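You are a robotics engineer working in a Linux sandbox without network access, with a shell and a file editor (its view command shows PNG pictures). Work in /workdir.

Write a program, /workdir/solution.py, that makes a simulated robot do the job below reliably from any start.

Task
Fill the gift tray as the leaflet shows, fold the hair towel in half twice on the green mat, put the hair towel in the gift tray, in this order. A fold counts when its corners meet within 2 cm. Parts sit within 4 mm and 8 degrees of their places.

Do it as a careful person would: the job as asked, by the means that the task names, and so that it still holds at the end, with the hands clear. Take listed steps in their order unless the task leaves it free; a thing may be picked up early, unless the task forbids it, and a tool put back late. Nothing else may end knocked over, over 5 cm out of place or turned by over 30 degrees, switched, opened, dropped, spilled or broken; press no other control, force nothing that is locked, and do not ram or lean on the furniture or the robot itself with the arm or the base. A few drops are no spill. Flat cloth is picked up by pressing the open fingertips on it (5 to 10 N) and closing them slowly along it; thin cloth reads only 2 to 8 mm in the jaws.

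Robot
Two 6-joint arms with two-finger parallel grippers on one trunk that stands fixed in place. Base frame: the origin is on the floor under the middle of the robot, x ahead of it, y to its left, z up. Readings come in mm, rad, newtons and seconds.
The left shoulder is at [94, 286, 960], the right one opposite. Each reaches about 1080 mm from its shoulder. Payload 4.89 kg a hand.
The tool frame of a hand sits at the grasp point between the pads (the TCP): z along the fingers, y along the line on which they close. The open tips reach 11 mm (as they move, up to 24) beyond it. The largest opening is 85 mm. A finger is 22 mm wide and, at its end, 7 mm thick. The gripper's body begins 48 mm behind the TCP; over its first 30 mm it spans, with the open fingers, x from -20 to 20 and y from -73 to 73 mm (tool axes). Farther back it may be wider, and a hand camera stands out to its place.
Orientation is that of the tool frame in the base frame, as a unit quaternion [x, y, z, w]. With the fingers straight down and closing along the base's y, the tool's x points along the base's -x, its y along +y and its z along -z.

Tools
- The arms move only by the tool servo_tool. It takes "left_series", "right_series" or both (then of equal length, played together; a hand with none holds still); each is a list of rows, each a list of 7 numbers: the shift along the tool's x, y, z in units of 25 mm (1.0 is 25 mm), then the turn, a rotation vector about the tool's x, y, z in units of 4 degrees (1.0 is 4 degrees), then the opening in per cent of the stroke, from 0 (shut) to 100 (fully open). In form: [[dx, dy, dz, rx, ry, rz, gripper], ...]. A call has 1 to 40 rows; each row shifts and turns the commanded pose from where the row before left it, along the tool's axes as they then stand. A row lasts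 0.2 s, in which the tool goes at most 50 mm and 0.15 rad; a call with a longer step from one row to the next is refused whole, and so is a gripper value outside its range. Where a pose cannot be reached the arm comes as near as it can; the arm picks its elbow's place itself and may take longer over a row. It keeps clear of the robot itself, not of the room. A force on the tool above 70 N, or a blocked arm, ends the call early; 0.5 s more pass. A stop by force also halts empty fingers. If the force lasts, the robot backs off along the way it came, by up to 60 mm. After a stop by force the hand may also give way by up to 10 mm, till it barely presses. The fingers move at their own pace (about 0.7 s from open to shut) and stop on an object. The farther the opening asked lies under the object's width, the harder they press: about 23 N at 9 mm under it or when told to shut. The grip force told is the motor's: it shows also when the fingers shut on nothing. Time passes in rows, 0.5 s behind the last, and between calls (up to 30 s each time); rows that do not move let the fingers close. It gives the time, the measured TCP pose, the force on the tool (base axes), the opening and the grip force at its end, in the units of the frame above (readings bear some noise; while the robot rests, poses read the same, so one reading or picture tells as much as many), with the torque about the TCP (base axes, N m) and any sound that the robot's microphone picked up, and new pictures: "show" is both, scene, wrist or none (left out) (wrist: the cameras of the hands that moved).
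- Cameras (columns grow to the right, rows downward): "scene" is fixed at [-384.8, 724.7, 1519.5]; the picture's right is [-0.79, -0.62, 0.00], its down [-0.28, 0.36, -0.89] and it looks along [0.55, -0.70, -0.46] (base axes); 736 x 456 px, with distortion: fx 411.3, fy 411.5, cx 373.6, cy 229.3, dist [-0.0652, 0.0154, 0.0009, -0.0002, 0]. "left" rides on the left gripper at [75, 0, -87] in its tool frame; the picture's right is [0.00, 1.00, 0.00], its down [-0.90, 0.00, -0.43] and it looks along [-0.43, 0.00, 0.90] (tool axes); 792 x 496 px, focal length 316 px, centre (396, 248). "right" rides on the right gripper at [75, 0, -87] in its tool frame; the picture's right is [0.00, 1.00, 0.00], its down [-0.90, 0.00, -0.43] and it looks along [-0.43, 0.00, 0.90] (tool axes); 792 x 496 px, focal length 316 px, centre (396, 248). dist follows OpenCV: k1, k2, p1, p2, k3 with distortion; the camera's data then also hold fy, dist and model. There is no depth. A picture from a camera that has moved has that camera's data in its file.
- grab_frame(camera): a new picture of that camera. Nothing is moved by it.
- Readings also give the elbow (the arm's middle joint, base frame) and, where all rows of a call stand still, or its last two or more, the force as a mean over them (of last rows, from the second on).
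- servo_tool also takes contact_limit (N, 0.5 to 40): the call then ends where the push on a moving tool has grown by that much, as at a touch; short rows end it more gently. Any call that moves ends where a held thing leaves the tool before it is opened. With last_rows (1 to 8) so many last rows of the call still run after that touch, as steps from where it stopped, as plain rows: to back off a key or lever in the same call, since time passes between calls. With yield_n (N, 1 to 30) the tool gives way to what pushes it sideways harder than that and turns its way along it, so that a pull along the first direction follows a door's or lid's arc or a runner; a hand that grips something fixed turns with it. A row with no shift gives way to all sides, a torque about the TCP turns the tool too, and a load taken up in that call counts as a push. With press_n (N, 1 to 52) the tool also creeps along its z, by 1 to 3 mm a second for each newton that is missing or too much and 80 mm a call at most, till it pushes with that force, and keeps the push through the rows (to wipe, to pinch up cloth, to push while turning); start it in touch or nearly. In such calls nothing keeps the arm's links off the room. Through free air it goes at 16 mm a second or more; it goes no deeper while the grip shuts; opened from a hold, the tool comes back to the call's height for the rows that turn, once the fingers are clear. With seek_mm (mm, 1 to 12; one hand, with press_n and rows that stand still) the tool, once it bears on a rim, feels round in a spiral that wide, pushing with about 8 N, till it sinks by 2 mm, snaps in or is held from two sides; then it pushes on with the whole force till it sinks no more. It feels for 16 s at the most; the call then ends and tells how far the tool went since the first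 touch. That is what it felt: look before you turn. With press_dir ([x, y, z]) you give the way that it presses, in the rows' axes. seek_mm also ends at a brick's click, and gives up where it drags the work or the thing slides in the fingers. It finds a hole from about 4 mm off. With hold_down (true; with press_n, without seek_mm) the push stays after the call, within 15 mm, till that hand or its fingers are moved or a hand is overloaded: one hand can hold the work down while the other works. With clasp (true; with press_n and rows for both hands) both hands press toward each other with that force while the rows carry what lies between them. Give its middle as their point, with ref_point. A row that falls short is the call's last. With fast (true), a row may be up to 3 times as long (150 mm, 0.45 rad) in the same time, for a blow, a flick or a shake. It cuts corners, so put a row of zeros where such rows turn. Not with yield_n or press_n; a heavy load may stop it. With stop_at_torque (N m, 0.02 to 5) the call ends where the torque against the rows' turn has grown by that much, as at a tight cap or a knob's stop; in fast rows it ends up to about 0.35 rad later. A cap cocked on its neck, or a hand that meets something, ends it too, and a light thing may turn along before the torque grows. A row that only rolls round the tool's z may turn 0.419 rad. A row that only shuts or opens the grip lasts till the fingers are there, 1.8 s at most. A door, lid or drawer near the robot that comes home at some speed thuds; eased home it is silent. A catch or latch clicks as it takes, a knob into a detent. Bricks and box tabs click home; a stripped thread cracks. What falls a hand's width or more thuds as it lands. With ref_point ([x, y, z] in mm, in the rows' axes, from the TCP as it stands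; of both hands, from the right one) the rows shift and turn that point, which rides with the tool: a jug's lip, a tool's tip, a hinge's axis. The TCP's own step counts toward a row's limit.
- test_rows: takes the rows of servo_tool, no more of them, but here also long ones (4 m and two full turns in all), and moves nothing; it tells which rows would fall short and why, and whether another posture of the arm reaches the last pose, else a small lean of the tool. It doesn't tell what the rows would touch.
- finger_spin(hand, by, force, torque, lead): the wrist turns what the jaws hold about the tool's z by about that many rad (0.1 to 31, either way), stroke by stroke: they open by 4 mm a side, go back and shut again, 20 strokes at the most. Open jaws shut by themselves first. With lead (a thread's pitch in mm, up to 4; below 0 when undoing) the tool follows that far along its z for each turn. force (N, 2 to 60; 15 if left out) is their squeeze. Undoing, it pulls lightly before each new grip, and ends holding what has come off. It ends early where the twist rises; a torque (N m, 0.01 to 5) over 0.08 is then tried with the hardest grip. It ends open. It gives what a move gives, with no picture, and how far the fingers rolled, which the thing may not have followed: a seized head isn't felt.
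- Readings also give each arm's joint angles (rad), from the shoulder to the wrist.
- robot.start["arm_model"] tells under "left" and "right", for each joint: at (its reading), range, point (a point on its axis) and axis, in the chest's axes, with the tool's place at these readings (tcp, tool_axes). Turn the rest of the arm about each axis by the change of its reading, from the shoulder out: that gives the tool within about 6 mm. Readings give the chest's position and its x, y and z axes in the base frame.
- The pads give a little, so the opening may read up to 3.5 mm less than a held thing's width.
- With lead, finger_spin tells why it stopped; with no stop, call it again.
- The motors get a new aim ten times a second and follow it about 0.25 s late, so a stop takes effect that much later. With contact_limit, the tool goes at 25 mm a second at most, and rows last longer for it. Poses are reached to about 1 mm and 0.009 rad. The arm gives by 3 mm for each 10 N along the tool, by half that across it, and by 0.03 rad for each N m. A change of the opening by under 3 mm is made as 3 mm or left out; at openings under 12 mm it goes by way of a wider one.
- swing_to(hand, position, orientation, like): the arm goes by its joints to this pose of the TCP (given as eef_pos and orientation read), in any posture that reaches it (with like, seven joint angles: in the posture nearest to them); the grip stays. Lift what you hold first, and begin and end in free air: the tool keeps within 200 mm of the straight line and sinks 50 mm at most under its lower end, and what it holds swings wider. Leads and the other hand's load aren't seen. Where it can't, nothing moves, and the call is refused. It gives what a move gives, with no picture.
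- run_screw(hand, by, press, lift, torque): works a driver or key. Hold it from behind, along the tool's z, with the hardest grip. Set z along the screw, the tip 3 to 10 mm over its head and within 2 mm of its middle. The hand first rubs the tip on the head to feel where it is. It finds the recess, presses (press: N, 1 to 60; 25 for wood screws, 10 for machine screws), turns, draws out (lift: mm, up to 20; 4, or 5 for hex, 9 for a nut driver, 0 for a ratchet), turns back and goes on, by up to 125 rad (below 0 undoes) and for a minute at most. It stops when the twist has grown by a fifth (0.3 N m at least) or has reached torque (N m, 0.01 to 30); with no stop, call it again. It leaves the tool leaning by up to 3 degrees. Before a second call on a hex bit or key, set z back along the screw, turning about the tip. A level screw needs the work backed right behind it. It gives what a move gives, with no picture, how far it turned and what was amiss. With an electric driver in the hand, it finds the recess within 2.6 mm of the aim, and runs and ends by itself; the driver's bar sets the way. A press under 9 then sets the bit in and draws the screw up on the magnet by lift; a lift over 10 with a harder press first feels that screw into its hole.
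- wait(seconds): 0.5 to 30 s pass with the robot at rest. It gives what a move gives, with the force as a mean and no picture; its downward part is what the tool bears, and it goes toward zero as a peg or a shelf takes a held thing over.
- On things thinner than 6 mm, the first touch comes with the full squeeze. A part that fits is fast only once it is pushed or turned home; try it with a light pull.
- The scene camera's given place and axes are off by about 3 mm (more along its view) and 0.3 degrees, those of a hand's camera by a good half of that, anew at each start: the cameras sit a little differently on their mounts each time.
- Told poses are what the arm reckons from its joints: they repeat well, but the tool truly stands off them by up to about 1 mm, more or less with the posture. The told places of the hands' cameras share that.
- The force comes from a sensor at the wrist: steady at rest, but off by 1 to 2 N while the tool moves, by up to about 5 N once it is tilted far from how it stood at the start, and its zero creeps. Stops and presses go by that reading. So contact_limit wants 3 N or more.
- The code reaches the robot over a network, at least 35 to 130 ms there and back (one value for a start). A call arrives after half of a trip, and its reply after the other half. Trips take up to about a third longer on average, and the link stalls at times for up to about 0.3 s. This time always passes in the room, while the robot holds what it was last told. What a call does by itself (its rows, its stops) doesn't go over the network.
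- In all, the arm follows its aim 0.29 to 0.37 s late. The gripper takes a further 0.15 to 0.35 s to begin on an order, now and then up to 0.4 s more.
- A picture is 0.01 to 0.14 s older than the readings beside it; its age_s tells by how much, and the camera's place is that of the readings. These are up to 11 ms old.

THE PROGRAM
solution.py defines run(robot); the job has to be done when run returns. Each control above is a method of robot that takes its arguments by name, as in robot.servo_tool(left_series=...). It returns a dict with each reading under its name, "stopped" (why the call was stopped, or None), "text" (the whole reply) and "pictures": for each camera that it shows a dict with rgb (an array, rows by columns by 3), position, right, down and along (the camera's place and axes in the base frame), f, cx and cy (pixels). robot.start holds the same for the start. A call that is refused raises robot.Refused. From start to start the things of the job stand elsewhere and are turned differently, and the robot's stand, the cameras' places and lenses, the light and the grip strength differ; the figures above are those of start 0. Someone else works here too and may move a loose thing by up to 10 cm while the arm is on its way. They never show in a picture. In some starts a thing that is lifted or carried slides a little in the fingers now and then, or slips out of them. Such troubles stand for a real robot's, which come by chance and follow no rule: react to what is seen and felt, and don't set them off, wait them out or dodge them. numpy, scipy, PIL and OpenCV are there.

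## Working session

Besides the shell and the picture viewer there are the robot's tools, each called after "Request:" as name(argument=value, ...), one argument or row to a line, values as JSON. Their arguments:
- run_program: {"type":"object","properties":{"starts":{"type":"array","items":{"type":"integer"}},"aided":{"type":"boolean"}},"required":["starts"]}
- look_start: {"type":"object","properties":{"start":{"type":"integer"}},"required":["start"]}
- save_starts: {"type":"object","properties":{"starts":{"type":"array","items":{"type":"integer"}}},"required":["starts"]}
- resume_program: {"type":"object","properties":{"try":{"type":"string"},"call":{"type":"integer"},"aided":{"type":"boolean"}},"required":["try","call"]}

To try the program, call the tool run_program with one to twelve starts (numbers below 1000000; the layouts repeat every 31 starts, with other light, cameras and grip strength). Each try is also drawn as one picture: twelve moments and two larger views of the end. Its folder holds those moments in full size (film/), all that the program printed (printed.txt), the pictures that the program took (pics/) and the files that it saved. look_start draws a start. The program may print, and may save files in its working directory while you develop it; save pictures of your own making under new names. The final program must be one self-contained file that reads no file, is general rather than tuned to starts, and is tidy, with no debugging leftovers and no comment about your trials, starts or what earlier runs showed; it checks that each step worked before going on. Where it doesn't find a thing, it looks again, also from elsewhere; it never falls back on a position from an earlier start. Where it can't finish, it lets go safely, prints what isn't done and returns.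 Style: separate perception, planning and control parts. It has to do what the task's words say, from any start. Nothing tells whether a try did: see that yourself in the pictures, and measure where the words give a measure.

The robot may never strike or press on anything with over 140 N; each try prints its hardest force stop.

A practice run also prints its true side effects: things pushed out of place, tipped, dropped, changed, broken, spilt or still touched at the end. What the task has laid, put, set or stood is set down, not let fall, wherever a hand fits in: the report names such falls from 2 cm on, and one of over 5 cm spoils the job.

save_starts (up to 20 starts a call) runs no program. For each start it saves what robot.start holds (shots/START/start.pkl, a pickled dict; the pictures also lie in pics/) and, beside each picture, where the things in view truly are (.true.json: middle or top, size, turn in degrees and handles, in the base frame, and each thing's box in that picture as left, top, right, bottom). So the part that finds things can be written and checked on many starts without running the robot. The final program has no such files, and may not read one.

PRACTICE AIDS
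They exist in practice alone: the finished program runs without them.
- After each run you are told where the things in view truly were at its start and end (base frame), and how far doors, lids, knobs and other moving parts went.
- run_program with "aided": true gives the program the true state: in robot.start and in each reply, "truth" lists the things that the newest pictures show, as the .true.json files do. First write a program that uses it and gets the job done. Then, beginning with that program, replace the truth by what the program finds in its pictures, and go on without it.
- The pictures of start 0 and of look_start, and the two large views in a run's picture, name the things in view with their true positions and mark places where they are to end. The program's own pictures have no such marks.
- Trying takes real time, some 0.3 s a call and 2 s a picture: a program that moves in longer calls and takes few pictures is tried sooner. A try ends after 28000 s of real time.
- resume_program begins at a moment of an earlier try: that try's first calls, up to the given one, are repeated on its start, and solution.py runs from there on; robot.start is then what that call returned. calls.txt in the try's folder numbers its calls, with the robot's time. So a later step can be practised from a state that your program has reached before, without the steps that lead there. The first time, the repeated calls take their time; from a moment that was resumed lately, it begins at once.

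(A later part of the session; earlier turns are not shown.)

```bash
cd /workdir; cat src/b_see.py
```

```text
# ============================================================== perception

class Colours:
    """Colour classes of a picture, from ratios that the light's strength does not change."""

    def __init__(self, rgb):
        r, g, b = np.moveaxis(rgb + 4.0, -1, 0)
        self.rgb, self.red, self.yellow, self.level = rgb, np.log(r / g), np.log(g / b), g

    def mat(self):
        return (self.red < -0.07) & (np.abs(self.yellow - 0.1) < 0.22) & (self.level > 25)

    def terry(self):
        return (self.yellow > 0.63) & (self.red > 0.08) & (self.red < 0.55)

    def wood(self):
        return (self.red > 0.1) & (self.red < 0.7) & (self.yellow > 0.12) & (self.yellow < 0.63)

    def pale(self):
        return (self.red > -0.13) & (self.red + self.yellow < 0.42) & (self.yellow > -0.1) & (self.level > 90)

    def hued(self, hue):
        h, s, v = np.moveaxis(cv2.cvtColor(self.rgb / np.float32(255), cv2.COLOR_RGB2HSV), -1, 0)
        return (np.abs(wrap(h - hue, 360)) < 30) & (s > 0.25) & (v > 0.1)


@dataclass
class Plan:
    """A top view of one level: rows run along the frame's u, columns along its v."""
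    rgb: np.ndarray
    seen: np.ndarray
    frame: Frame
    step: float

    def place(self, row, column):
        rows, columns = self.seen.shape
        return self.frame.point((row - (rows - 1) / 2) * self.step, (column - (columns - 1) / 2) * self.step)

    def places(self):
        return self.place(*np.indices(self.seen.shape))


class View:
    """A hand camera's picture; `error` is how far the camera's given place is off, `gains` undo its colour cast."""

    def __init__(self, picture, opening, error=0.0, gains=None):
        self.rgb = (picture["rgb"] * (1.0 if gains is None else gains)).astype(np.float32)
        self.eye = np.array(picture["position"]) - error
        self.axes = np.array([picture[k] for k in ("right", "down", "along")])
        self.focal, self.centre = picture["f"], np.array([picture["cx"], picture["cy"]]) - 0.5
        side = np.array([[0.11, 0.075], [0.16, 0.28], [0.38, 0.31], [1.1, 0.8], [1.1, 2.0]])
        side += np.array([[0.37, 0.05], [0.48, 0.06], [0.66, 0.1], [0.5, 0.0], [0.5, 0.0]]) * opening / STROKE
        gripper = self.centre + self.focal * np.vstack([side, side[::-1] * [-1, 1]])
        self.clear = cv2.fillPoly(np.ones(self.rgb.shape[:2], np.float32), [gripper.astype(np.int32)], 0)

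    def project(self, points):
        ray = (points - self.eye) @ self.axes.T
        return self.centre + self.focal * ray[..., :2] / np.maximum(ray[..., 2:], 1e-3)

    def sample(self, image, points):
        """The image's values at a grid of points in the room."""
        return cv2.remap(image, self.project(points).astype(np.float32), None, cv2.INTER_LINEAR)

    def plan(self, frame, size, z, step):
        plan = Plan(None, np.zeros((int(size[0] / step), int(size[1] / step)), bool), frame, step)
        points = at(plan.places(), z)
        blur = max(0.6, 0.4 * step * self.focal / (self.eye[2] - z))
        plan.rgb = self.sample(cv2.GaussianBlur(self.rgb, (0, 0), blur), points)
        plan.seen = self.sample(self.clear, points) > 0.99
        return plan


def disc(radius, step, inner=-1.0):
    """An averaging kernel in the shape of a disc or ring."""
    reach = int(20 / step)
    r = np.hypot(*np.mgrid[-reach:reach + 1, -reach:reach + 1]) * step
    kernel = np.clip((radius - r) / step + 0.5, 0, 1) * np.clip((r - inner) / step + 0.5, 0, 1)
    return (kernel / kernel.sum()).astype(np.float32)


def best_rectangle(plan, votes, size, yaws, border, allowed=True):
    """The rectangle that has the most votes inside and the fewest around it, and its share of them."""
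    reach = int((np.hypot(*size) / 2 + 1.5 * border) / plan.step)
    offsets = np.moveaxis(np.mgrid[-reach:reach + 1, -reach:reach + 1], 0, -1) * plan.step
    best = (-np.inf, None)
    for yaw in yaws:
        outside = (np.abs(Frame(np.zeros(2), yaw).local(offsets)) - np.array(size) / 2).max(-1)
        kernel = (np.clip(-outside / plan.step * 2, -1, 1) * (outside < border)).astype(np.float32)
        score = np.where(allowed, cv2.filter2D(votes.astype(np.float32), -1, kernel,
                                               borderType=cv2.BORDER_CONSTANT), -np.inf)
        peak = np.unravel_index(score.argmax(), score.shape)
        if score[peak] > best[0]:
            best = (score[peak], Frame(plan.place(*peak), plan.frame.yaw + yaw))
    return best[1], best[0] * plan.step ** 2 / np.prod(size)


def find_mat_and_tray(views):
    """Rough frames of the mat and the tray, both facing the back of the table, or None."""
    room = Frame(np.array([720.0, 50.0]), 0.0), (1150, 1600)
    plans = [view.plan(*room, MAT_TOP, 5.0) for view in views]
    tones = [Colours(plan.rgb) for plan in plans]
    votes = sum(p.seen * (c.mat() * 1.0 - c.wood()) for p, c in zip(plans, tones))
    mat, share = best_rectangle(plans[0], np.sign(votes), MAT_SIZE, np.arange(0, 180, 1.5) * DEG, 30)
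    if share < 0.45:
        return None
    votes, marks = 0, 0
    for view, plan, tone in zip(views, plans, tones):
        green = plan.seen & tone.mat() & mat.holds(plan.places(), MAT_SIZE)
        if green.sum() > 200:
            higher = view.plan(*room, TRAY_RIM - 8, 5.0)
            colours = Colours(higher.rgb)
            dark = colours.level < 1.1 * np.median(tone.level[green])
            votes += higher.seen * (colours.wood() * (dark * 2.0 - 1) - colours.mat())
            marks += higher.seen & (colours.hued(PARTS[1].hue) | colours.hued(PARTS[2].hue))
    places = plans[0].places()
    beside = np.linalg.norm(places - mat.o, axis=-1) < 600
    tray, share = best_rectangle(plans[0], np.sign(votes), TRAY_SIZE, np.arange(0, 90, 1.5) * DEG, 20, beside)
    marks = (marks > 0) & (np.linalg.norm(places - tray.o, axis=-1) < 300)
    if share < 0.45 or marks.sum() < 10:
        return None
    mat = mat.facing(tray.o - np.median(places[marks], axis=0))
    return mat, tray.facing(mat.u, np.pi / 2)


def white_balance(view, mat):
    """The gains that give the mat its own colour in a view, or None where too little of it is seen."""
    plan = view.plan(mat, np.array(MAT_SIZE) - 20, MAT_TOP, 4.0)
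    green = plan.seen & Colours(plan.rgb).mat()
    return MAT_COLOUR / np.median(plan.rgb[green], axis=0) if green.sum() > 300 else None


def rim_model():
    """Points on the tops of the tray's inner walls, with the directions across these walls."""
    ring = heading(np.arange(0, 360, 10) * DEG).T
    points = [at([WELL_ROW, part.seat] + WELL_RADIUS * ring, WELL_RIM) for part in PARTS[:3]]
    across = [ring] * 3
    for axis, side in itertools.product(np.eye(2), (-1, 1)):
        along = np.outer(np.linspace(-0.42, 0.42, 12), axis[::-1] * POCKET_SIZE)
        points.append(at([WELL_ROW, PARTS[3].seat] + side * axis * POCKET_SIZE / 2 + along, POCKET_RIM))
        across.append(np.tile(axis, (12, 1)))
    points.append(at([[DIVIDER, v] for v in np.linspace(-120, 120, 48)], TRAY_RIM))
    across.append(np.tile([1.0, 0.0], (48, 1)))
    return np.vstack(points), at(np.vstack(across), 0.0)


def match(view, image, guess, probes, reach, angle):
    """Shift and turn a pattern to where the image is brightest on its first probes against the others."""
    level = np.log(cv2.GaussianBlur(image, (0, 0), 0.7) + 4)

    def contrast(moves):
        frames = [guess.moved(*move) for move in moves]
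        on, *off = (np.array([at(f.point(p[:, 0], p[:, 1]), p[:, 2]) for f in frames]) for p in probes)
        step = view.sample(level, on) - np.mean([view.sample(level, p) for p in off], axis=0)
        seen = view.sample(view.clear, on) > 0.99
        return (0.4 * np.tanh(step / 0.4) * seen).sum(1) / np.maximum(seen.sum(1), 0.4 * seen.shape[1])

    move, spans = np.zeros(3), np.array([reach, reach, angle])
    for counts in ((int(1.5 * reach) | 1,) * 2 + (9,), (7, 7, 7), (7, 7, 7)):
        axes = [np.unique(np.linspace(-span, span, count)) for span, count in zip(spans, counts)]
        moves = move + np.array(list(itertools.product(*axes)))
        scores = contrast(moves)
        move, spans = moves[scores.argmax()], spans * 2 / (np.array(counts) - 1)
    return guess.moved(*move), float(scores.max())


def fit_tray(view, guess, reach=6.0):
    """The tray's frame from the light tops of its inner walls, or None where they are not near the guess."""
    points, across = rim_model()
    tray, score = match(view, view.rgb[..., 0], guess, (points, points - 2.8 * across, points + 2.8 * across),
                        reach, 0.4 * reach * DEG)
    return tray if score > 0.12 else None


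def find_bottle(view, hue, around, size, foot):
    """Where a bottle of this hue stands: a white cap over a coloured shoulder."""
    step = 1.0
    caps = view.plan(around, size, foot + BOTTLE_HEIGHT, step)
    white = np.log(caps.rgb.min(-1) + 4)
    standing_out = cv2.filter2D(white, -1, disc(CAP_RADIUS - 1, step) - disc(CAP_RADIUS + 4, step, CAP_RADIUS + 1))
    capped = cv2.filter2D(Colours(caps.rgb).pale() * np.float32(caps.seen), -1, disc(CAP_RADIUS - 2, step))
    colour = Colours(view.plan(around, size, foot + SHOULDER_HEIGHT, step).rgb).hued(hue)
    ringed = cv2.filter2D(np.float32(colour), -1, disc(BOTTLE_RADIUS - 0.5, step, CAP_RADIUS + 1.5))
    score = np.clip(standing_out, 0, None) * ringed * (capped > 0.8)
    peak = np.unravel_index(score.argmax(), score.shape)
    if score[peak] < 0.08:
        return None
    ring = heading(np.arange(0, 360, 10) * DEG).T
    probes = [at((CAP_RADIUS + side) * ring, foot + BOTTLE_HEIGHT) for side in (-1.5, 1.5)]
    return match(view, view.rgb.min(-1), Frame(caps.place(*peak), 0.0), probes, 2.5, 0.0)[0]


def find_soap(view, around, size, foot):
    """The frame of the standing soap's pale top, u across it."""
    top = foot + SOAP_SIZE[2]
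    plan = view.plan(around, size, top, 1.5)
    colours = Colours(plan.rgb)
    cream = colours.pale() & (colours.level > 0.65 * np.percentile(colours.level[plan.seen], 99.5))
    soap, share = best_rectangle(plan, plan.seen * (cream * 2.0 - 1), SOAP_SIZE[:2], np.arange(0, 180, 6) * DEG, 6)
    if share < 1.0:
        return None
    probes = [[], []]
    for axis, side, share in itertools.product(np.eye(2), (-1, 1), np.linspace(-0.4, 0.4, 10)):
        edge = (side * axis / 2 + share * axis[::-1]) * SOAP_SIZE[:2]
        probes[0].append(edge - 1.5 * side * axis)
        probes[1].append(edge + 1.5 * side * axis)
    return match(view, view.rgb[..., 2], soap, [at(p, top) for p in probes], 3.5, 6 * DEG)[0]


def find_part(view, part, around, size, foot=TABLE):
    if part.hue is None:
        return find_soap(view, around, size, foot)
    return find_bottle(view, part.hue, around, size, foot)
```

```bash
cd /workdir; cat src/c_cloth.py
```

```text
def view_shift(first, second, around, size):
    """How far the table appears shifted in one view against another from the same place, or None."""
    step, reach = 0.5, 24

    def detail(view):
        level = np.log(view.plan(around, (size, size), MAT_TOP, step).rgb.mean(-1) + 4)
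        return level - cv2.GaussianBlur(level, (0, 0), 4 / step)

    likeness = cv2.matchTemplate(detail(first), detail(second)[reach:-reach, reach:-reach], cv2.TM_CCOEFF_NORMED)
    rows, columns = np.array(np.unravel_index(likeness.argmax(), likeness.shape)) - reach
    note('shift', rows * step, columns * step, round(float(likeness.max()), 2))
    return around.point(rows * step, columns * step) - around.o if likeness.max() > 0.4 else None


@dataclass
class Corner:
    """A pointed place of an outline, with the directions of its two edges."""
    tip: np.ndarray
    edges: np.ndarray
    angle: float

    @property
    def outward(self):
        return -unit(self.edges.sum(0))


@dataclass
class Sheet:
    """Cloth that lies as a rectangle; its corners are near right, far right, far left and near left."""
    corners: np.ndarray

    @property
    def frame(self):
        a, b, c, d = self.corners
        return Frame(self.corners.mean(0), bearing(c + d - a - b) - np.pi / 2)

    @property
    def sides(self):
        """The widths at the right and left end, then the lengths of the near and far edge."""
        return np.linalg.norm(self.corners[[0, 3, 0, 1]] - self.corners[[1, 2, 3, 2]], axis=1)

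    def corner(self, k):
        edges = [unit(self.corners[(k + step) % 4] - self.corners[k]) for step in (1, -1)]
        return Corner(self.corners[k], np.array(edges), np.pi / 2)

    def measures(self, size, slack):
        return bool((np.abs(self.sides - np.repeat(size, 2)) < np.repeat(slack, 2)).all())


class Cloth:
    """The towel's outline at a height, as all the given views agree on it."""

    STEP = 1.5

    def __init__(self, views, mat, z, allowed):
        plans = [view.plan(mat.moved(0, 100), (800, 1100), z, self.STEP) for view in views]
        places = plans[0].places()
        on_mat, allowed = mat.holds(places, np.array(MAT_SIZE) - 24), allowed(places)
        seen = np.any([plan.seen for plan in plans], axis=0)
        mask = seen & np.all([self.towel_mask(plan, on_mat, allowed) | ~plan.seen for plan in plans], axis=0)
        self.white = places[mask & np.any([self.white_mask(plan) for plan in plans], axis=0)]
        contours, _ = cv2.findContours(np.uint8(mask), cv2.RETR_EXTERNAL, cv2.CHAIN_APPROX_NONE)
        contour = max(contours, key=cv2.contourArea, default=np.zeros((1, 1, 2), np.int32))
        columns, rows = contour[:, 0].T
        self.area = cv2.contourArea(contour) * self.STEP ** 2
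        self.found = self.area > 0.1 * TOWEL_WIDTH * TOWEL_LENGTH
        self.outline = plans[0].place(rows, columns)
        self.hidden = ndimage.binary_dilation(~seen, iterations=3)[rows, columns]
        self.centre = (self.outline.min(0) + self.outline.max(0)) / 2

    @staticmethod
    def white_mask(plan):
        colours = Colours(plan.rgb)
        bright = np.percentile(np.append(plan.rgb[plan.seen & colours.terry(), 0], 255), 60)
        return plan.seen & colours.pale() & (plan.rgb[..., 2] > 0.58 * bright)

    @classmethod
    def towel_mask(cls, plan, on_mat, allowed):
        """Yellow terry together with the white hem and stripe that are woven into it."""
        colours = Colours(plan.rgb)
        terry = colours.terry() | (on_mat & colours.wood() & (colours.yellow > 0.35))
        terry = ndimage.binary_opening(terry & plan.seen & allowed, iterations=2)
        near = ndimage.distance_transform_edt(~terry) * cls.STEP < 14
        white = near & allowed & cls.white_mask(plan)
        return ndimage.binary_opening(ndimage.binary_closing(terry | white, np.ones((5, 5))), np.ones((3, 3)))

    def tips(self):
        """The places where the outline comes to a point."""
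        way = np.r_[0, np.cumsum(np.linalg.norm(np.diff(self.outline, axis=0), axis=1))]
        stations = np.arange(0, way[-1], 1.0)
        points = np.stack([np.interp(stations, way, values) for values in (*self.outline.T, self.hidden)], 1)
        line, hidden = ndimage.gaussian_filter1d(points[:, :2], 2, axis=0, mode="wrap"), points[:, 2]
        ahead, behind = (np.roll(line, shift, axis=0) - line for shift in (-36, 36))
        sense = np.sign(cv2.contourArea(np.float32(line), True))
        angles = sense * (np.arctan2(*behind.T[::-1]) - np.arctan2(*ahead.T[::-1])) % (2 * np.pi)
        pointed = (angles == ndimage.minimum_filter1d(angles, 51, mode="wrap")) & (angles < 140 * DEG)
        return [Corner(line[k], np.array([unit(ahead[k]), unit(behind[k])]), angles[k])
                for k in np.flatnonzero(pointed & (hidden == 0))]

    def stripe_between(self, a, b):
        """How much of the white stripe shows where it would meet a long edge from a to b, from 0 to 1."""
        shares = [0.0]
        for shift, slant, side in itertools.product(range(-30, 31, 6), (-10, 0, 10), (-90, 90)):
            line = Frame((a + b) / 2 + shift * unit(b - a), bearing(b - a) + (side + slant) * DEG)
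            along, across = line.local(self.white).T
            shares.append(len(np.unique(along[(np.abs(across) < 2.5) & (along > 10) & (along < 100)] // 5)) / 18)
        return max(shares)

    def sheet(self, away):
        """The rectangle that the cloth fills, its far edge toward a direction; None if it fills none."""
        centre, size, angle = cv2.minAreaRect(np.float32(self.outline))
        frame = Frame(np.array(centre, float), (angle + 90 * (size[0] > size[1])) * DEG).facing(away)
        half, corners = np.sort(size) / 2, []
        for signs in np.array([[-1, -1], [1, -1], [1, 1], [-1, 1]]):
            inset = half - frame.local(self.outline[~self.hidden]) * signs
            lines = []
            for across, along in (inset.T, inset.T[::-1]):
                edge = (across < np.minimum(along, 35)) & (along > 18) & (along < 115)
                if edge.sum() < 25:
                    return None
                lines.append(np.polyfit(along[edge], across[edge], 1))
            (slope_u, inset_u), (slope_v, inset_v) = lines
            meeting = np.linalg.solve([[1, -slope_u], [-slope_v, 1]], [inset_u, inset_v])
            corners.append(frame.point(*(signs * (half - meeting))))
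        corners = np.array(corners)
        rounded = max(np.linalg.norm(self.outline - corner, axis=1).min() for corner in corners)
        astray = max(abs(cv2.pointPolygonTest(np.float32(corners), point, True))
                     for point in self.outline[~self.hidden][::4].tolist())
        self.dbg = round(rounded), round(astray)
        return Sheet(corners) if rounded < 25 and astray < 24 else None
```

```bash
cd /workdir; cat src/d_plan.py
```

```text
# ================================================================ planning

ROW_TIME = 0.2
ROW_TURN = 0.14
SAFE = TABLE + 140


class Arm:
    """Closed-form kinematics of one arm in its elbow-up posture."""

    def __init__(self, model, chest):
        pts = np.array(model["point"], float) + chest
        axis = np.array(model["axis"], float)
        self.base = pts[0]
        self.limits = np.array(model["range"], float)[[0, 1, 3, 4, 5, 6]]
        self.mirror = -axis[0][2]
        side = axis[1]

        def in_plane(a, b):
            return length((b - a) - ((b - a) @ side) * side)

        self.upper = in_plane(pts[1], pts[3])
        self.fore = in_plane(pts[3], pts[4])
        self.shoulder_offset = (pts[1] - pts[0]) @ side
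        self.wrist_offset = (pts[5] - pts[0]) @ side
        self.wrist = (pts[6] - pts[5]) @ axis[5] * self.mirror
        self.hand = (np.array(model["tcp"]) + chest - pts[5]) @ np.array(model["tool_axes"])[2]

    def solve(self, pose):
        """Joint angles and link points for a pose, or None where it is out of reach."""
        z = pose.R[:, 2]
        centre = pose.p - self.hand * z
        radius = length((centre - self.base)[:2])
        if radius < 1.5 * abs(self.wrist_offset):
            return None
        azimuth = bearing(centre - self.base) - np.arcsin(self.wrist_offset / radius)
        ahead = at(heading(azimuth), 0.0)
        side = np.cross(UP, ahead)
        if abs(z @ side) > 0.95:
            return None
        neck = unit(np.cross(z, side))
        wrist = centre - self.wrist * neck - self.wrist_offset * side
        r, h = (wrist - self.base) @ ahead, wrist[2] - self.base[2]
        bend = (r * r + h * h - self.upper ** 2 - self.fore ** 2) / (2 * self.upper * self.fore)
        if abs(bend) > 1:
            return None
        bend = np.arccos(bend)
        lift = np.arctan2(r, h) - np.arctan2(self.fore * np.sin(bend), self.upper + self.fore * np.cos(bend))
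        pitch = np.arctan2(neck[2], neck @ ahead)
        roll = np.arctan2(pose.R[:, 1] @ neck, -pose.R[:, 0] @ neck)
        joints = np.array([-self.mirror * azimuth, lift, bend, lift + bend + pitch,
                           np.arccos(-self.mirror * z @ side), -self.mirror * roll])
        elbow = self.base + self.upper * (np.sin(lift) * ahead + np.cos(lift) * UP)
        return joints, dict(side=side, elbow=elbow, wrist=wrist, neck=neck, centre=centre)


class Room:
    """Tells which poses the arms reach clear of each other and of the leaflets and wall behind the mat."""

    RADII = np.array([42, 42, 42, 42, 42, 38, 25, 25, 12.0])
    GAP = 8.0
    SPARE = 4.0  # mm more that plans keep, so that small errors in carrying them out do no harm
    LEAFLET_FOOT, LEAFLET_HEIGHT, WALL = 236.0, 268.0, 510.0

    def __init__(self, start):
        self.arms = {h: Arm(start["arm_model"][h], np.array(start["chest position"])) for h in HANDS}
        self.mat = self.tray = None

    def body(self, hand, pose, spare=0.0):
        """Points along the forearm, wrist, gripper and camera, or None where the pose cannot be taken."""
        arm = self.arms[hand]
        joints, link = arm.solve(pose) or (None, None)
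        if link is None or joints[2] < 0.17 + 0.04 * spare:
            return None
        if (np.abs(joints - arm.limits.mean(1)) + 0.05 + 0.01 * spare > np.ptp(arm.limits, axis=1) / 2).any():
            return None
        inward, nape = link["side"] * np.sign(arm.wrist_offset), link["centre"] - 100 * link["neck"]
        z = pose.R[:, 2]
        tool = pose.p + np.array([[0, 0, -140], [0, 0, -70], [0, 30, -50], [0, -30, -50], [30, 0, -100],
                                  [75, 0, -95], [0, 0, -40], [0, 0, 10]]) @ pose.R.T
        ends = np.vstack([link["elbow"], link["wrist"], link["wrist"] - 35 * inward, link["wrist"] + 60 * inward,
                          link["wrist"], nape, nape - 35 * link["neck"], link["centre"],
                          link["centre"] - 35 * z, link["centre"] + 100 * z, tool]).reshape(-1, 2, 1, 3)
        points = ends[:, 0] + np.linspace(0, 1, 10)[:, None] * (ends[:, 1] - ends[:, 0])
        if tool[5, 2] < TABLE + 50 + spare:
            return None
        if self.mat is not None:
            back, height = self.mat.local(points)[..., 0], points[..., 2] - TABLE
            to_leaflet = np.maximum(0.87 * (self.LEAFLET_FOOT - back) + 0.49 * height, height - self.LEAFLET_HEIGHT)
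            if (np.minimum(to_leaflet, self.WALL - back) < self.RADII[:, None] - 4 + spare).any():
                return None
        return points

    def allows(self, poses, spare=0.0):
        bodies = [self.body(hand, pose, spare) for hand, pose in poses.items()]
        if any(body is None for body in bodies):
            return False
        if len(bodies) == 1:
            return True
        apart = np.linalg.norm(bodies[0][:, None, :, None] - bodies[1][None, :, None, :], axis=-1).min((2, 3))
        return bool((apart - self.RADII[:, None] - self.RADII).min() > self.GAP + spare)

    def allows_tracks(self, tracks, resting=None, spare=0.0):
        return all(self.allows({**(resting or {}), **dict(zip(tracks, poses))}, spare) for poses in zip(*tracks.values()))

    def allows_legs(self, *legs):
        """Whether hands can go through these sets of waypoints one after the other, with any other hand at rest."""
        ways = {h: [pose for leg in legs for pose in leg[h]] for h in legs[0]}
        resting = {h: self.rest(h) for h in HANDS if h not in ways}
        return (self.allows_tracks(ways, resting, self.SPARE)
                and self.allows_tracks(make_tracks(ways, 240.0), resting, self.SPARE))

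    def clear_of_tray(self, grip):
        """Whether half-open fingers that stand on the table stay off the tray."""
        fingers = grip.p + np.array(list(itertools.product((-13, 13), (-44, 44), (-15, 20)))) @ grip.R.T
        return not self.tray.holds(fingers, np.add(TRAY_SIZE, 8)).any()

    def way(self, hand, start, goal):
        """Waypoints over the table that one hand can follow, turning the long way round if need be; or None."""
        rest = self.rest(hand)
        middle = start.toward(goal, 0.5).p
        turned = [Pose(p, tool_axes(side * np.pi / 2)) for p in (middle, rest.p) for side in (1, -1)]
        for stops in ([], [rest], *([pose] for pose in turned), *([a, b] for a, b in itertools.permutations([rest, *turned[2:]], 2))):
            way = overhead_way(start, *stops, goal)
            if self.allows_tracks(make_tracks({hand: way}, 240.0)):
                return way
        return None

    def route(self, starts, goals):
        """Tracks that bring hands to their goals: at once or one after the other; or None."""
        ways = {h: self.way(h, starts[h], goal) for h, goal in goals.items()}
        if None in ways.values():
            return None
        options = [ways] + [{**ways, h: [starts[h]] * len(ways[other_hand(h)]) + ways[h]} for h in HANDS if len(ways) > 1]
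        for option in options:
            tracks = make_tracks(option, 240.0)
            if self.allows_tracks(tracks, starts):
                return tracks
        return None

    def nearest(self, xy, hands=HANDS):
        return sorted(hands, key=lambda h: length(self.arms[h].base[:2] - xy))

    def rest(self, hand):
        """A pose out of the other hand's way."""
        poses = [Pose(np.array([480.0, SIDE[hand] * y, TABLE + 340]), tool_axes(0.0)) for y in (460, 380, 300, 220)]
        return next((pose for pose in poses if self.allows({hand: pose}, 3 * self.SPARE)), poses[-1])


def make_tracks(ways, speed, eased=False):
    """One pose a row through each hand's waypoints, in step; `eased` starts and stops gently."""
    legs = max(len(way) for way in ways.values()) - 1
    ways = {h: list(way) + [way[-1]] * (legs + 1 - len(way)) for h, way in ways.items()}
    rows = np.array([max(max(length(w[k + 1].p - w[k].p) / (speed * ROW_TIME), w[k].angle_to(w[k + 1]) / ROW_TURN)
                         for w in ways.values()) for k in range(legs)])
    if eased:
        pace = np.convolve(np.ones(max(1, int(np.ceil(rows.sum())))), np.hanning(6)[1:-1])
        times = np.cumsum(pace) / pace.sum() * rows.sum()
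    else:
        rows = np.ceil(rows - 1e-3)
        times = np.arange(max(1, rows.sum())) + 1
    stations = np.interp(times, np.r_[0, np.cumsum(rows + 1e-9)], np.arange(legs + 1))
    stations = [(min(int(s), legs - 1), s) for s in stations]
    return {h: [way[k].toward(way[k + 1], s - k) for k, s in stations] for h, way in ways.items()}


def overhead_way(start, *goals):
    """Up, across above everything that stands on the table, and down."""
    return [start] + [pose.raised(max(pose.p[2], SAFE)) for pose in (start, *goals)] + [goals[-1]]


def viewpoint(target, height, yaw, slant=0.0, lead=0.0):
    """The pose whose camera sees a point from a height, `slant` off the vertical and `lead` off the fingers' line."""
    axes = tool_axes(yaw, slant - lead)
    return Pose(at(target - heading(yaw) * height * np.tan(slant), TABLE + height) - axes @ CAMERA, axes)


def finger_room(xy, yaw, opening, obstacles):
    """How far the open fingers at a place stay from the other parts."""
    gaps = [25.0]
    for u, v in np.abs(Frame(xy, yaw).local(np.reshape(obstacles, (-1, 2)))):
        gaps.append(np.hypot(max(u - 12, 0), max(v - opening / 2 - 22, 0)) - BOTTLE_RADIUS)
    return min(gaps)
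```

```bash
cd /workdir; cat src/d_plan2.py
```

```text
PINCH = 47.0


def finger_depth(axes, opening):
    """How far the lowest corner of the fingertips is under the grasp point."""
    return float(np.abs(axes[2]) @ [11, opening / 2 + 7, FINGER_TIP])


def pressed(grip):
    """The lowest pose to which a hand may go when it feels for the cloth."""
    return grip.raised(MAT_TOP + finger_depth(grip.R, PINCH) - 6)


def descents(grips):
    return {h: [grip.raised(SAFE), pressed(grip)] for h, grip in grips.items()}


@dataclass
class Spreading:
    """A hand's part in lifting the towel by two corners and trailing it on to a place, away (1) or back (-1)."""
    hand: str
    grip: Pose
    axes: np.ndarray
    place: Frame
    sense: float

    def way(self, half):
        """Where the towel is stretched, where the trailing starts, and the trailing itself."""
        profile = [(-60 * self.sense, 345), (-180, 277), (-152, 261), (-94, 223), (88, 50), (114, 35)]
        return [Pose(at(self.place.point(self.sense * u, SIDE[self.hand] * half), TABLE + height), self.axes)
                for u, height in profile]

    def legs(self, half):
        """The whole way, from above the grip, for hands that start twice `half` apart."""
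        return descents({self.hand: self.grip})[self.hand] + [self.grip.raised(SAFE), *self.way(half)[:2], self.way(half)[0], *self.way(197)]


def corner_pairs(cloth, place, just_held, missed):
    """Pairs of the outline's tips for the left and right hand, those likeliest to span an uppermost long edge first."""
    def doubt(pair):
        left, right = pair
        blunt = sum(max(corner.angle / DEG - 105, 0) for corner in pair)
        again = all(any(length(corner.tip - xy) < 90 for xy in just_held) for corner in pair)
        misses = sum(length(corner.tip - xy) < 50 for corner in pair for xy in missed)
        return (abs(length(left.tip - right.tip) - TOWEL_LENGTH) + 2.5 * blunt + 200 * again + 100 * misses
                - 150 * max(cloth.stripe_between(left.tip, right.tip) - 0.4, 0))

    pairs = itertools.combinations(sorted(cloth.tips(), key=lambda corner: -place.local(corner.tip)[1]), 2)
    return sorted(((left, right) for left, right in pairs if length(left.tip - right.tip) > 150), key=doubt)


def spreadings(room, place, sense, hand, corner, partner):
    """A hand's workable ways to take a corner, the best first: upright and shutting along the edge to be held."""
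    along, across = sorted(corner.edges, key=lambda edge: -edge @ (partner.tip - corner.tip))
    spot = corner.tip + 31 * unit(along + unit(along + across) * (1.3 if corner.angle > 70 * DEG else 9))
    lining_up = wrap(place.yaw - SIDE[hand] * np.pi / 2 - bearing(along))
    turns = itertools.product((0, 20, -20, 45, -45, 70, -70, 90), (0, 14, -14, 26, -26, 38, -38, -48), (0, 180))
    for twist, tilt, about in sorted(turns, key=lambda t: abs(t[0]) + abs(t[1]) + t[2] / 20):
        yaw = bearing(along) + (SIDE[hand] * 90 + twist + about) * DEG
        axes = tool_axes(yaw, tilt * DEG)
        grip = Pose(at(spot, MAT_TOP + finger_depth(axes, PINCH)), axes)
        if not (room.clear_of_tray(grip) and room.allows_tracks(descents({hand: grip}), spare=room.SPARE)):
            continue
        for lean, aside in itertools.product((20, 32, 44, 54), (0, 25, -25, 55)):
            axes = swing(heading(place.yaw + SIDE[hand] * aside * DEG), lean * DEG) @ tool_axes(yaw + lining_up)
            spreading = Spreading(hand, grip, axes, place, sense)
            if room.allows_legs({hand: spreading.legs(min(length(corner.tip - partner.tip) / 2 - 28, 160))}):
                yield spreading
                break


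def plan_opening(room, place, pairs):
    """Both hands' parts for the first pair of corners that can be lifted, and half their distance at the start.

    The held edge is laid down on the side where it was picked up, or else it would stay turned over as a flap.
    """
    for left, right in pairs:
        side = np.sign(leftward(right.tip - left.tip) @ (left.outward + right.outward))
        for sense in (side, -side):
            options = [itertools.islice(spreadings(room, place, sense, *choice), 5)
                       for choice in (("left", left, right), ("right", right, left))]
            for both in itertools.product(*options):
                half = min(length(both[0].grip.p - both[1].grip.p) / 2, 160)
                if room.allows_legs({spreading.hand: spreading.legs(half) for spreading in both}):
                    return both, half
    return None


def plan_lengthwise_fold(room, sheet):
    """For each hand: a grip at the middle of a short edge, and ways that lift it and lay it down toward the robot."""
    frame, grips, lifts, lays = sheet.frame, {}, {}, {}
    path = [(0, 30, 0, 1), (0, 120, 14, 0.45), (70, 172, 25, 0),
            (20, 145, 30, 0), (-20, 110, 38, 0), (-85, 45, 48, 0), (-105, 26.5, 50, 0)]
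    for hand, end in zip(HANDS, (sheet.corners[2:], sheet.corners[:2])):
        spot = end.mean(0) - SIDE[hand] * 18 * frame.v + 2 * frame.u
        for (share, growth), tilt in itertools.product(((1.0, 0.0), (0.8, 0.022)), (8, 0, -8, 16, -16, 24, -24)):
            way = [Pose(at(spot + u * frame.u, TABLE + height), swing(frame.u, share * roll * DEG)
                        @ tool_axes(frame.yaw + (skew * TUNE['skew'] - SIDE[hand] * 90) * DEG, tilt * (1 + growth * roll) * DEG))
                   for u, height, roll, skew in path]
            if room.clear_of_tray(way[0]) and room.allows_legs(descents({hand: way[0]}), {hand: way}):
                grips[hand], lifts[hand], lays[hand] = way[0], way[1:3], way[3:]
                break
    if len(grips) < 2:
        raise Setback("the open towel is out of reach")
    return grips, lifts, lays


def plan_crosswise_fold(room, strip, leeway):
    """A hand, its grip near the strip's left end, the arc that carries it to the right end, and its way out.

    The hand's tilt and the change of it on the way add up to `leeway` degrees at the most. None if that is too little.
    """
    left, right = strip.corners[2], strip.corners[1]
    frame = Frame(left, bearing(left - right) - np.pi / 2)
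    tilts = sorted((abs(a) + abs(b - a), a, b) for a, b in itertools.product((0, 12, -12, 22, 32), repeat=2))
    for (awkward, first, last), hand, back in itertools.product(tilts, room.nearest(strip.frame.o), (0, 1)):
        if awkward > leeway:
            break
        axes, final = (tool_axes(frame.yaw + back * np.pi, (-1) ** back * tilt * DEG) for tilt in (first, last))
        grip = Pose(at(frame.point(-34, -TUNE['reach']), TABLE + 32), axes)
        end = Pose(at(right - 34 * frame.u + TUNE['short'] * frame.v, TABLE + 44), swing(frame.v, 45 * DEG) @ final)
        if not (room.clear_of_tray(grip) and room.allows({hand: pressed(grip)}) and room.allows({hand: end})):
            continue
        arc = [grip.toward(end, (1 - np.cos(a)) / 2).shifted(130 * np.sin(a) * UP) for a in np.linspace(0, np.pi, 13)[1:]]
        out = [end.shifted(at(-40 * frame.v, rise)) for rise in (14, 50)] + [Pose(at(end.p, SAFE), final)]
        if room.allows_legs(descents({hand: grip}), {hand: arc + out}):
            return hand, grip, arc, out
    return None


def spatula(yaw, roll, tilt=0.0):
    """Fingers that shut along a heading and point back along it by `roll`, so that one lies under the other."""
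    return swing(heading(yaw), -roll * DEG) @ tool_axes(yaw - np.pi / 2, tilt * DEG)


def towing(spine, tray, tilt):
    """Ways that tow the folded towel by its spine: up to the tray's side, over its wall, down in the bay, and away."""
    gate = tray.point(BAY, -185)
    run = length(gate - spine.o)
    handles = [spine.o, spine.point(0, 0.1 * run), gate - 0.4 * run * tray.v + 0.12 * ((gate - spine.o) @ tray.u) * tray.u, gate]
    approach, tail, cross, z = [], spine.point(0, -120), TUNE['cross'], TUNE['z']
    for share in np.linspace(0, 1, 11)[1:]:
        head = np.array([(1 - share) ** 3, 3 * share * (1 - share) ** 2, 3 * share ** 2 * (1 - share), share ** 3]) @ handles
        tail = head - 120 * unit(head - tail)
        rise = max(0.0, 2 * share - 1)
        approach.append(Pose(at(head, TABLE + 50 + (z - 50) * rise),
                             spatula(bearing(head - tail), 45 + (cross - 45) * rise, tilt * min(1.0, 2 * share))))
    along = tray.yaw + np.pi / 2
    over = [Pose(at(tray.point(BAY, v), TABLE + z), spatula(along, cross, tilt)) for v in (-100, 100)]
    down, *out = (Pose(at(tray.point(BAY, v), TRAY_FLOOR + height), spatula(along, 35, tilt / 2))
                  for v, height in ((88, 38), (103, 68), (113, 135)))
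    return approach, over, [down], out


def plan_stowing(room, packet, tray):
    """A hand, its pose just before the folded towel's spine, and the ways that tow it into the bay."""
    spine = Frame(packet.corners[2:].mean(0), packet.frame.yaw)
    ready = Pose(at(spine.point(0, TUNE['gap']), MAT_TOP + 42), spatula(spine.yaw + np.pi / 2, 45))
    for tilt, hand in itertools.product((0, 10, 20, 30), HANDS):
        ways = towing(spine, tray, tilt)
        if room.allows_legs(descents({hand: ready}), *({hand: way} for way in ways)):
            return hand, ready, ways
    return None


def plan_place(mat):
    """The place for the open towel: across the robot, on the mat, and as near to the middle of the reach as it can be."""
    square = mat if abs(wrap(mat.yaw)) < 55 * DEG else mat.facing([1.0, 0.0], np.pi / 2)
    extent = np.abs(square.local(mat.corners(MAT_SIZE))).max(0)
    slack = np.maximum(extent - [TOWEL_WIDTH / 2, TOWEL_LENGTH / 2 + 6], 0)
    place = square.moved(*np.clip(square.local([793.0, 0.0]), -slack, [slack[0], 0]))
    return Frame(place.o + 10 * mat.u * (slack.min() == 0), place.yaw)


def plan_strip_place(room, strip, mat):
    """The nearest frame on the mat at which the strip could be folded with ease, and the leeway needed there."""
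    size = strip.sides[[0, 2]]
    moves = itertools.product(range(-100, 41, 20), range(-48, 49, 12), (0, 15, -15))
    frames = [strip.frame.moved(u, v, angle * DEG) for u, v, angle in sorted(moves, key=lambda m: length(m * np.array([1, 1, 6])))]
    room_on_mat = np.maximum(MAT_SIZE, TOWEL_LENGTH + 12)
    frames = [frame for frame in frames if mat.holds(frame.corners(size), room_on_mat).all()
              and mat.holds(frame.corners(size * [1, 0.7]), MAT_SIZE).all()]
    for leeway, frame in itertools.product((12, 22, 44), frames):
        if plan_crosswise_fold(room, Sheet(frame.corners(size)), leeway):
            return frame, leeway
    raise Setback("the folded towel cannot be brought within reach")


def plan_slide(room, start, goal):
    """A hand, and the poses between which its spread fingers push the cloth from one frame to another."""
    for tilt, hand, about in itertools.product((0, 15, 30), room.nearest((start.o + goal.o) / 2), (0, 180)):
        axes = tool_axes(start.yaw + about * DEG, (-1) ** (about > 0) * tilt * DEG)
        first = Pose(at(start.o, TABLE + 75), axes)
        last = Pose(at(goal.o, TABLE + 75), turn(UP, wrap(goal.yaw - start.yaw)) @ axes)
        if room.allows_legs(descents({hand: first}), {hand: [pressed(last), last.raised(SAFE)]}):
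            return hand, first, last
    raise Setback("the towel is out of reach")
```

```bash
cd /workdir; cat src/e_control.py src/f_tray.py
```

```text
# ================================================================= control

class Hands:
    """Turns poses in the base frame into servo rows and keeps the latest readings."""

    GIVE = 0.3  # mm that the arm yields along the tool for each newton

    def __init__(self, robot, room):
        self.robot, self.room = robot, room
        self.reply = robot.start
        self.aim = {h: self.pose(h) for h in HANDS}
        self.jaws = {h: min(self.opening(h), STROKE) for h in HANDS}
        self.camera_error = {h: np.zeros(3) for h in HANDS}
        self.gains = {}

    def pose(self, hand):
        return Pose(np.array(self.reply[hand + "_eef_pos"], float),
                    Rotation.from_quat(self.reply[hand + "_orientation"]).as_matrix())

    def opening(self, hand):
        return float(self.reply[hand + "_opening"])

    def force(self, hand):
        return np.array(self.reply[hand + "_wrist_force"], float)

    def view(self, hand):
        picture = grab(self, hand)["pictures"][hand]
        settings = picture, self.opening(hand), self.pose(hand).R @ self.camera_error[hand]
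        if self.gains.get(hand) is None and self.room.mat is not None:
            self.gains[hand] = white_balance(View(*settings), self.room.mat)
        return View(*settings, self.gains.get(hand))

    def rows(self, hand, poses, openings):
        rows, now = [], self.aim[hand]
        for pose, opening in zip(poses, openings):
            shift = now.R.T @ (pose.p - now.p) / 25.0
            spin = Rotation.from_matrix(now.R.T @ pose.R).as_rotvec(degrees=True) / 4.0
            rows.append([float(v) for v in (*shift, *spin, np.clip(opening / STROKE * 100, 0, 100))])
            now = pose
        return rows

    def play(self, tracks, jaws=None, **options):
        """Run the tracks, with one opening or one for each row in `jaws`; False if they were stopped."""
        if not self.room.allows_tracks(tracks, self.aim):
            raise Setback("the arms cannot take that way")
        count = len(next(iter(tracks.values())))
        jaws = {h: np.broadcast_to((jaws or {}).get(h, self.jaws[h]), count) for h in tracks}
        for first in range(0, count, 40):
            part = slice(first, first + 40)
            series = {h + "_series": self.rows(h, tracks[h][part], jaws[h][part]) for h in tracks}
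            self.reply = self.robot.servo_tool(**series, **options)
            for hand in tracks:
                aim, now = tracks[hand][part][-1], self.pose(hand)
                if "press_n" in options:
                    aim = now.shifted(-self.GIVE * options["press_n"] * UP)
                elif self.reply["stopped"] or length(aim.p - now.p) > 2.5 or aim.angle_to(now) > 0.02:
                    aim = now
                self.aim[hand], self.jaws[hand] = aim, float(jaws[hand][part][-1])
            if self.reply["stopped"]:
                return False
        return True

    def tracks(self, ways, speed, eased=False):
        return make_tracks({h: [self.aim[h], *way] for h, way in ways.items()}, speed, eased)

    def move(self, ways, speed=240.0, jaws=None, eased=False, **options):
        """Go through each hand's waypoints; anything that stops the hands on the way is a setback."""
        if not self.play(self.tracks(ways, speed, eased), jaws, **options):
            raise Setback(self.reply["stopped"])

    def feel(self, hand, goal, limit, speed=25.0):
        """Go toward a pose till the hand meets something; True if it did."""
        return not self.play(self.tracks({hand: [goal]}, speed), contact_limit=limit)

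    def set_jaws(self, openings, rows=1, rest=2):
        """Change the openings over so many rows, with the hands at rest."""
        jaws = {h: np.r_[np.linspace(self.jaws[h], v, rows + 1)[1:], [v] * rest] for h, v in openings.items()}
        return self.play({h: [self.aim[h]] * (rows + rest) for h in openings}, jaws)

    def travel(self, choices, jaws=None):
        """Go to the first of the given sets of goals that can be reached, with any other hand out of the way."""
        room = self.room
        rests = {h: room.rest(h) for h in HANDS}
        idle = {h: rest for h, rest in rests.items() if length(self.aim[h].p - rest.p) > 5}
        for goals in choices:
            if not room.allows({**rests, **goals}, room.SPARE / 2):
                continue
            legs = [room.route(self.aim, {**idle, **goals})]
            if None in legs:
                legs = [room.route(self.aim, rests), room.route(rests, goals)]
            if None not in legs:
                if not all(self.play(tracks, jaws) for tracks in legs):
                    raise Setback(self.reply["stopped"])
                return goals
        raise Setback("no way to get there")

    def look(self, target, height, yaws, hands=HANDS, slants=(0, 10, 20, 30, 40), lead=12.0, jaws=None):
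        """A view of a point on the table, as straight from above as the arms allow."""
        choices = [{h: viewpoint(target, height, yaw, slant * DEG, lead * DEG)}
                   for slant in slants for h in self.room.nearest(target, hands) for yaw in yaws]
        hand, = self.travel(choices, jaws)
        return self.view(hand)

    def calibrate(self, hand, spot, height):
        """Find the camera's offset on its mount: it changes sides when the hand turns round under it."""
        ahead = bearing(spot - self.room.arms[hand].base[:2])
        views, axes = [], []
        for side in (1, -1):
            yaws = ahead + side * np.array([90, 70, 110]) * DEG
            views.append(self.look(spot, height, yaws, [hand], slants=[0], lead=0.0))
            axes.append(self.pose(hand).R[:2, :2])
        shift = view_shift(*views, Frame(spot, ahead), 0.4 * height)
        if shift is not None:
            self.camera_error[hand][:2] += np.linalg.solve(axes[0] - axes[1], shift)

    def pinch(self, hand, lean):
        """Press the open fingers on the cloth and shut them, the one toward `lean` staying put; True if they hold."""
        self.feel(hand, pressed(self.aim[hand]), 4)
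        start, jaws = self.aim[hand], np.r_[np.linspace(PINCH, 0, 9)[1:], 0, 0]
        shut = PINCH - np.maximum(np.r_[PINCH, jaws[:-1]], 10)
        self.play({hand: [start.shifted(at(lean, 0.0) * gone / 2) for gone in shut]}, {hand: jaws},
                  press_n=7, press_dir=[float(v) for v in -start.R[2]])
        return self.holds_cloth(hand)

    def holds_cloth(self, hand):
        return self.jaws[hand] == 0 and 1.5 < self.opening(hand) < 19


# ================================================================= the job

class Bench:
    """Finds the mat and the tray, and keeps the room's record of them up to date."""

    def __init__(self, hands):
        self.hands, self.room = hands, hands.room

    def survey(self):
        """Find the mat and the tray from high above, tilting the cameras further where they are not seen."""
        hands, views = self.hands, []
        for height, tilt in ((440, 12), (480, 30), (480, -10)):
            goals = {h: Pose(at(hands.aim[h].p, TABLE + height), tool_axes(0.0, tilt * DEG)) for h in HANDS}
            near = {h: goal.toward(self.room.rest(h).raised(goal.p[2]), 0.5) for h, goal in goals.items()}
            hands.travel([goals, near], jaws=dict.fromkeys(HANDS, 0.0))
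            views += [hands.view(h) for h in HANDS]
            found = find_mat_and_tray(views)
            if found:
                self.room.mat, self.room.tray = found
                return
        raise Setback("the mat and the tray are not to be seen")

    def look_at_tray(self, hands=HANDS):
        """A view of the tray's front row and the parts before it, which also brings the tray's frame up to date."""
        for attempt in range(3):
            tray = self.room.tray
            view = self.hands.look(tray.point(WELL_ROW - 10, 0), 340, tray.yaw + np.array([0, 2, 1, -1]) * 90 * DEG, hands)
            tray = fit_tray(view, tray, 18.0)
            if tray:
                self.room.tray = tray
                return view
            self.survey()
        raise Setback("the tray is not to be seen")


class Filler:
    """Puts the bottles and the soap into the tray's front row."""

    LOOK_HEIGHT = 255.0

    def __init__(self, hands, bench):
        self.hands, self.bench, self.room = hands, bench, hands.room
        self.hand = None
        self.places = {}

    def fill(self):
        self.take_stock()
        self.choose_hand()
        self.hands.calibrate(self.hand, self.room.tray.point(WELL_ROW, 0), self.LOOK_HEIGHT)
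        for part in PARTS:
            retry(self.hands, 5, lambda: self.put_in(part))

    def take_stock(self):
        view = self.bench.look_at_tray()
        for part in PARTS:
            self.places[part] = find_part(view, part, self.room.tray.moved(WELL_ROW, 0), (360, 560))

    def choose_hand(self):
        """The hand whose base is nearest to the farthest of the places to be reached."""
        tray, arms = self.room.tray, self.room.arms
        ends = tray.point(WELL_ROW, np.array([-150, 150]))
        self.hand = min(HANDS, key=lambda h: np.linalg.norm(ends - arms[h].base[:2], axis=1).max())

    def seat(self, part):
        return self.room.tray.moved(WELL_ROW, part.seat)

    def look_down(self, xy, yaws):
        return self.hands.look(xy, self.LOOK_HEIGHT, yaws, [self.hand], slants=(0, 8, 16), lead=0.0)

    def along_row(self):
        """The two ways to hold the hand across the row, the one nearer to its present turn first."""
        facing = bearing(-self.hands.aim[self.hand].R[:, 0])
        return sorted(self.room.tray.yaw + np.array([90, -90]) * DEG, key=lambda yaw: abs(wrap(yaw - facing)))

    def put_in(self, part):
        place = self.locate(part)
        if self.is_seated(part, place):
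            return
        self.pick(part, place)
        self.insert(part)
        seat = self.seat(part)
        self.places[part] = find_part(self.look_down(seat.o, self.along_row()), part, seat, (120, 120), TRAY_FLOOR)
        if not self.is_seated(part, self.places[part]):
            raise Setback(f"the {part.name} does not sit in its place")

    def is_seated(self, part, place):
        seat = self.seat(part)
        return (place is not None and length(place.o - seat.o) < 4
                and (part.hue is not None or abs(wrap(place.yaw - seat.yaw, np.pi)) < 8 * DEG))

    def locate(self, part):
        """The part's place as seen from straight above it."""
        for attempt in range(5):
            known = self.places[part]
            if known:
                place = find_part(self.look_down(known.o, self.along_row()), part, known, (240, 240))
                self.places[part] = place
                if place and length(place.o - known.o) < 12:
                    return place
            if not self.places[part]:
                self.take_stock()
        raise Setback(f"the {part.name} is not to be seen")

    def pick(self, part, place):
        hands, hand = self.hands, self.hand
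        if part.hue is None:
            width, grip = SOAP_SIZE[0], TABLE + SOAP_SIZE[2] - 14 + FINGER_TIP
            yaws = place.yaw + np.array([90, -90]) * DEG
        else:
            width, grip = 2 * BOTTLE_RADIUS, TABLE + BOTTLE_HEIGHT - 24
            yaws = self.along_row()[0] + np.arange(-180, 180, 15) * DEG
        opening = width + 13
        others = [p.o for other, p in self.places.items() if p and other is not part and other.hue is not None]
        yaws = sorted(yaws, key=lambda yaw: abs(wrap(yaw - self.along_row()[0]))
                      - min(finger_room(place.o, yaw, opening, others), 10))
        above = hands.travel([{hand: Pose(at(place.o, grip + 65), tool_axes(yaw))} for yaw in yaws], {hand: opening})[hand]
        now = find_part(hands.view(hand), part, place, (240, 240))
        if now and length(now.o - place.o) > 13:
            self.places[part] = now
            raise Setback(f"the {part.name} has moved")
        hands.move({hand: [above.raised(grip + 40)]})
        if hands.feel(hand, above.raised(grip), 6):
            raise Setback(f"the fingers met something above the {part.name}")
        hands.set_jaws({hand: width - 12}, rows=3, rest=3)
        if abs(hands.opening(hand) - width + 1.5) > 4:
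            raise Setback(f"the {part.name} is not in the jaws")
        self.hang = grip - TABLE
        hands.move({hand: [above.raised(TABLE + 105 + self.hang)]}, 150)

    def insert(self, part):
        hands, hand = self.hands, self.hand
        view = self.look_down(self.seat(part).o, self.along_row())
        tray = fit_tray(view, self.room.tray)
        if not tray:
            raise Setback("the tray has moved")
        self.room.tray = tray
        down = Pose(at(self.seat(part).o, TRAY_FLOOR + self.hang), tool_axes(self.along_row()[0]))
        hands.move({hand: [down.raised(hands.aim[hand].p[2]), down.raised(WELL_RIM + self.hang + 10)]}, 150)
        hands.view(hand)
        for limit in (4, 6, 8):
            hands.feel(hand, down.shifted([0, 0, -2]), limit, 15)
            high = hands.pose(hand).p[2] - down.p[2]
            if high > 3: note('down', part.name, round(high, 1), hands.force(hand), hands.reply['stopped'] and hands.reply['stopped'][:90])
            if high < 8:
                break
        hands.set_jaws({hand: hands.opening(hand) + 12}, rows=2)
        hands.move({hand: [hands.aim[hand].raised(SAFE)]}, 150)
```

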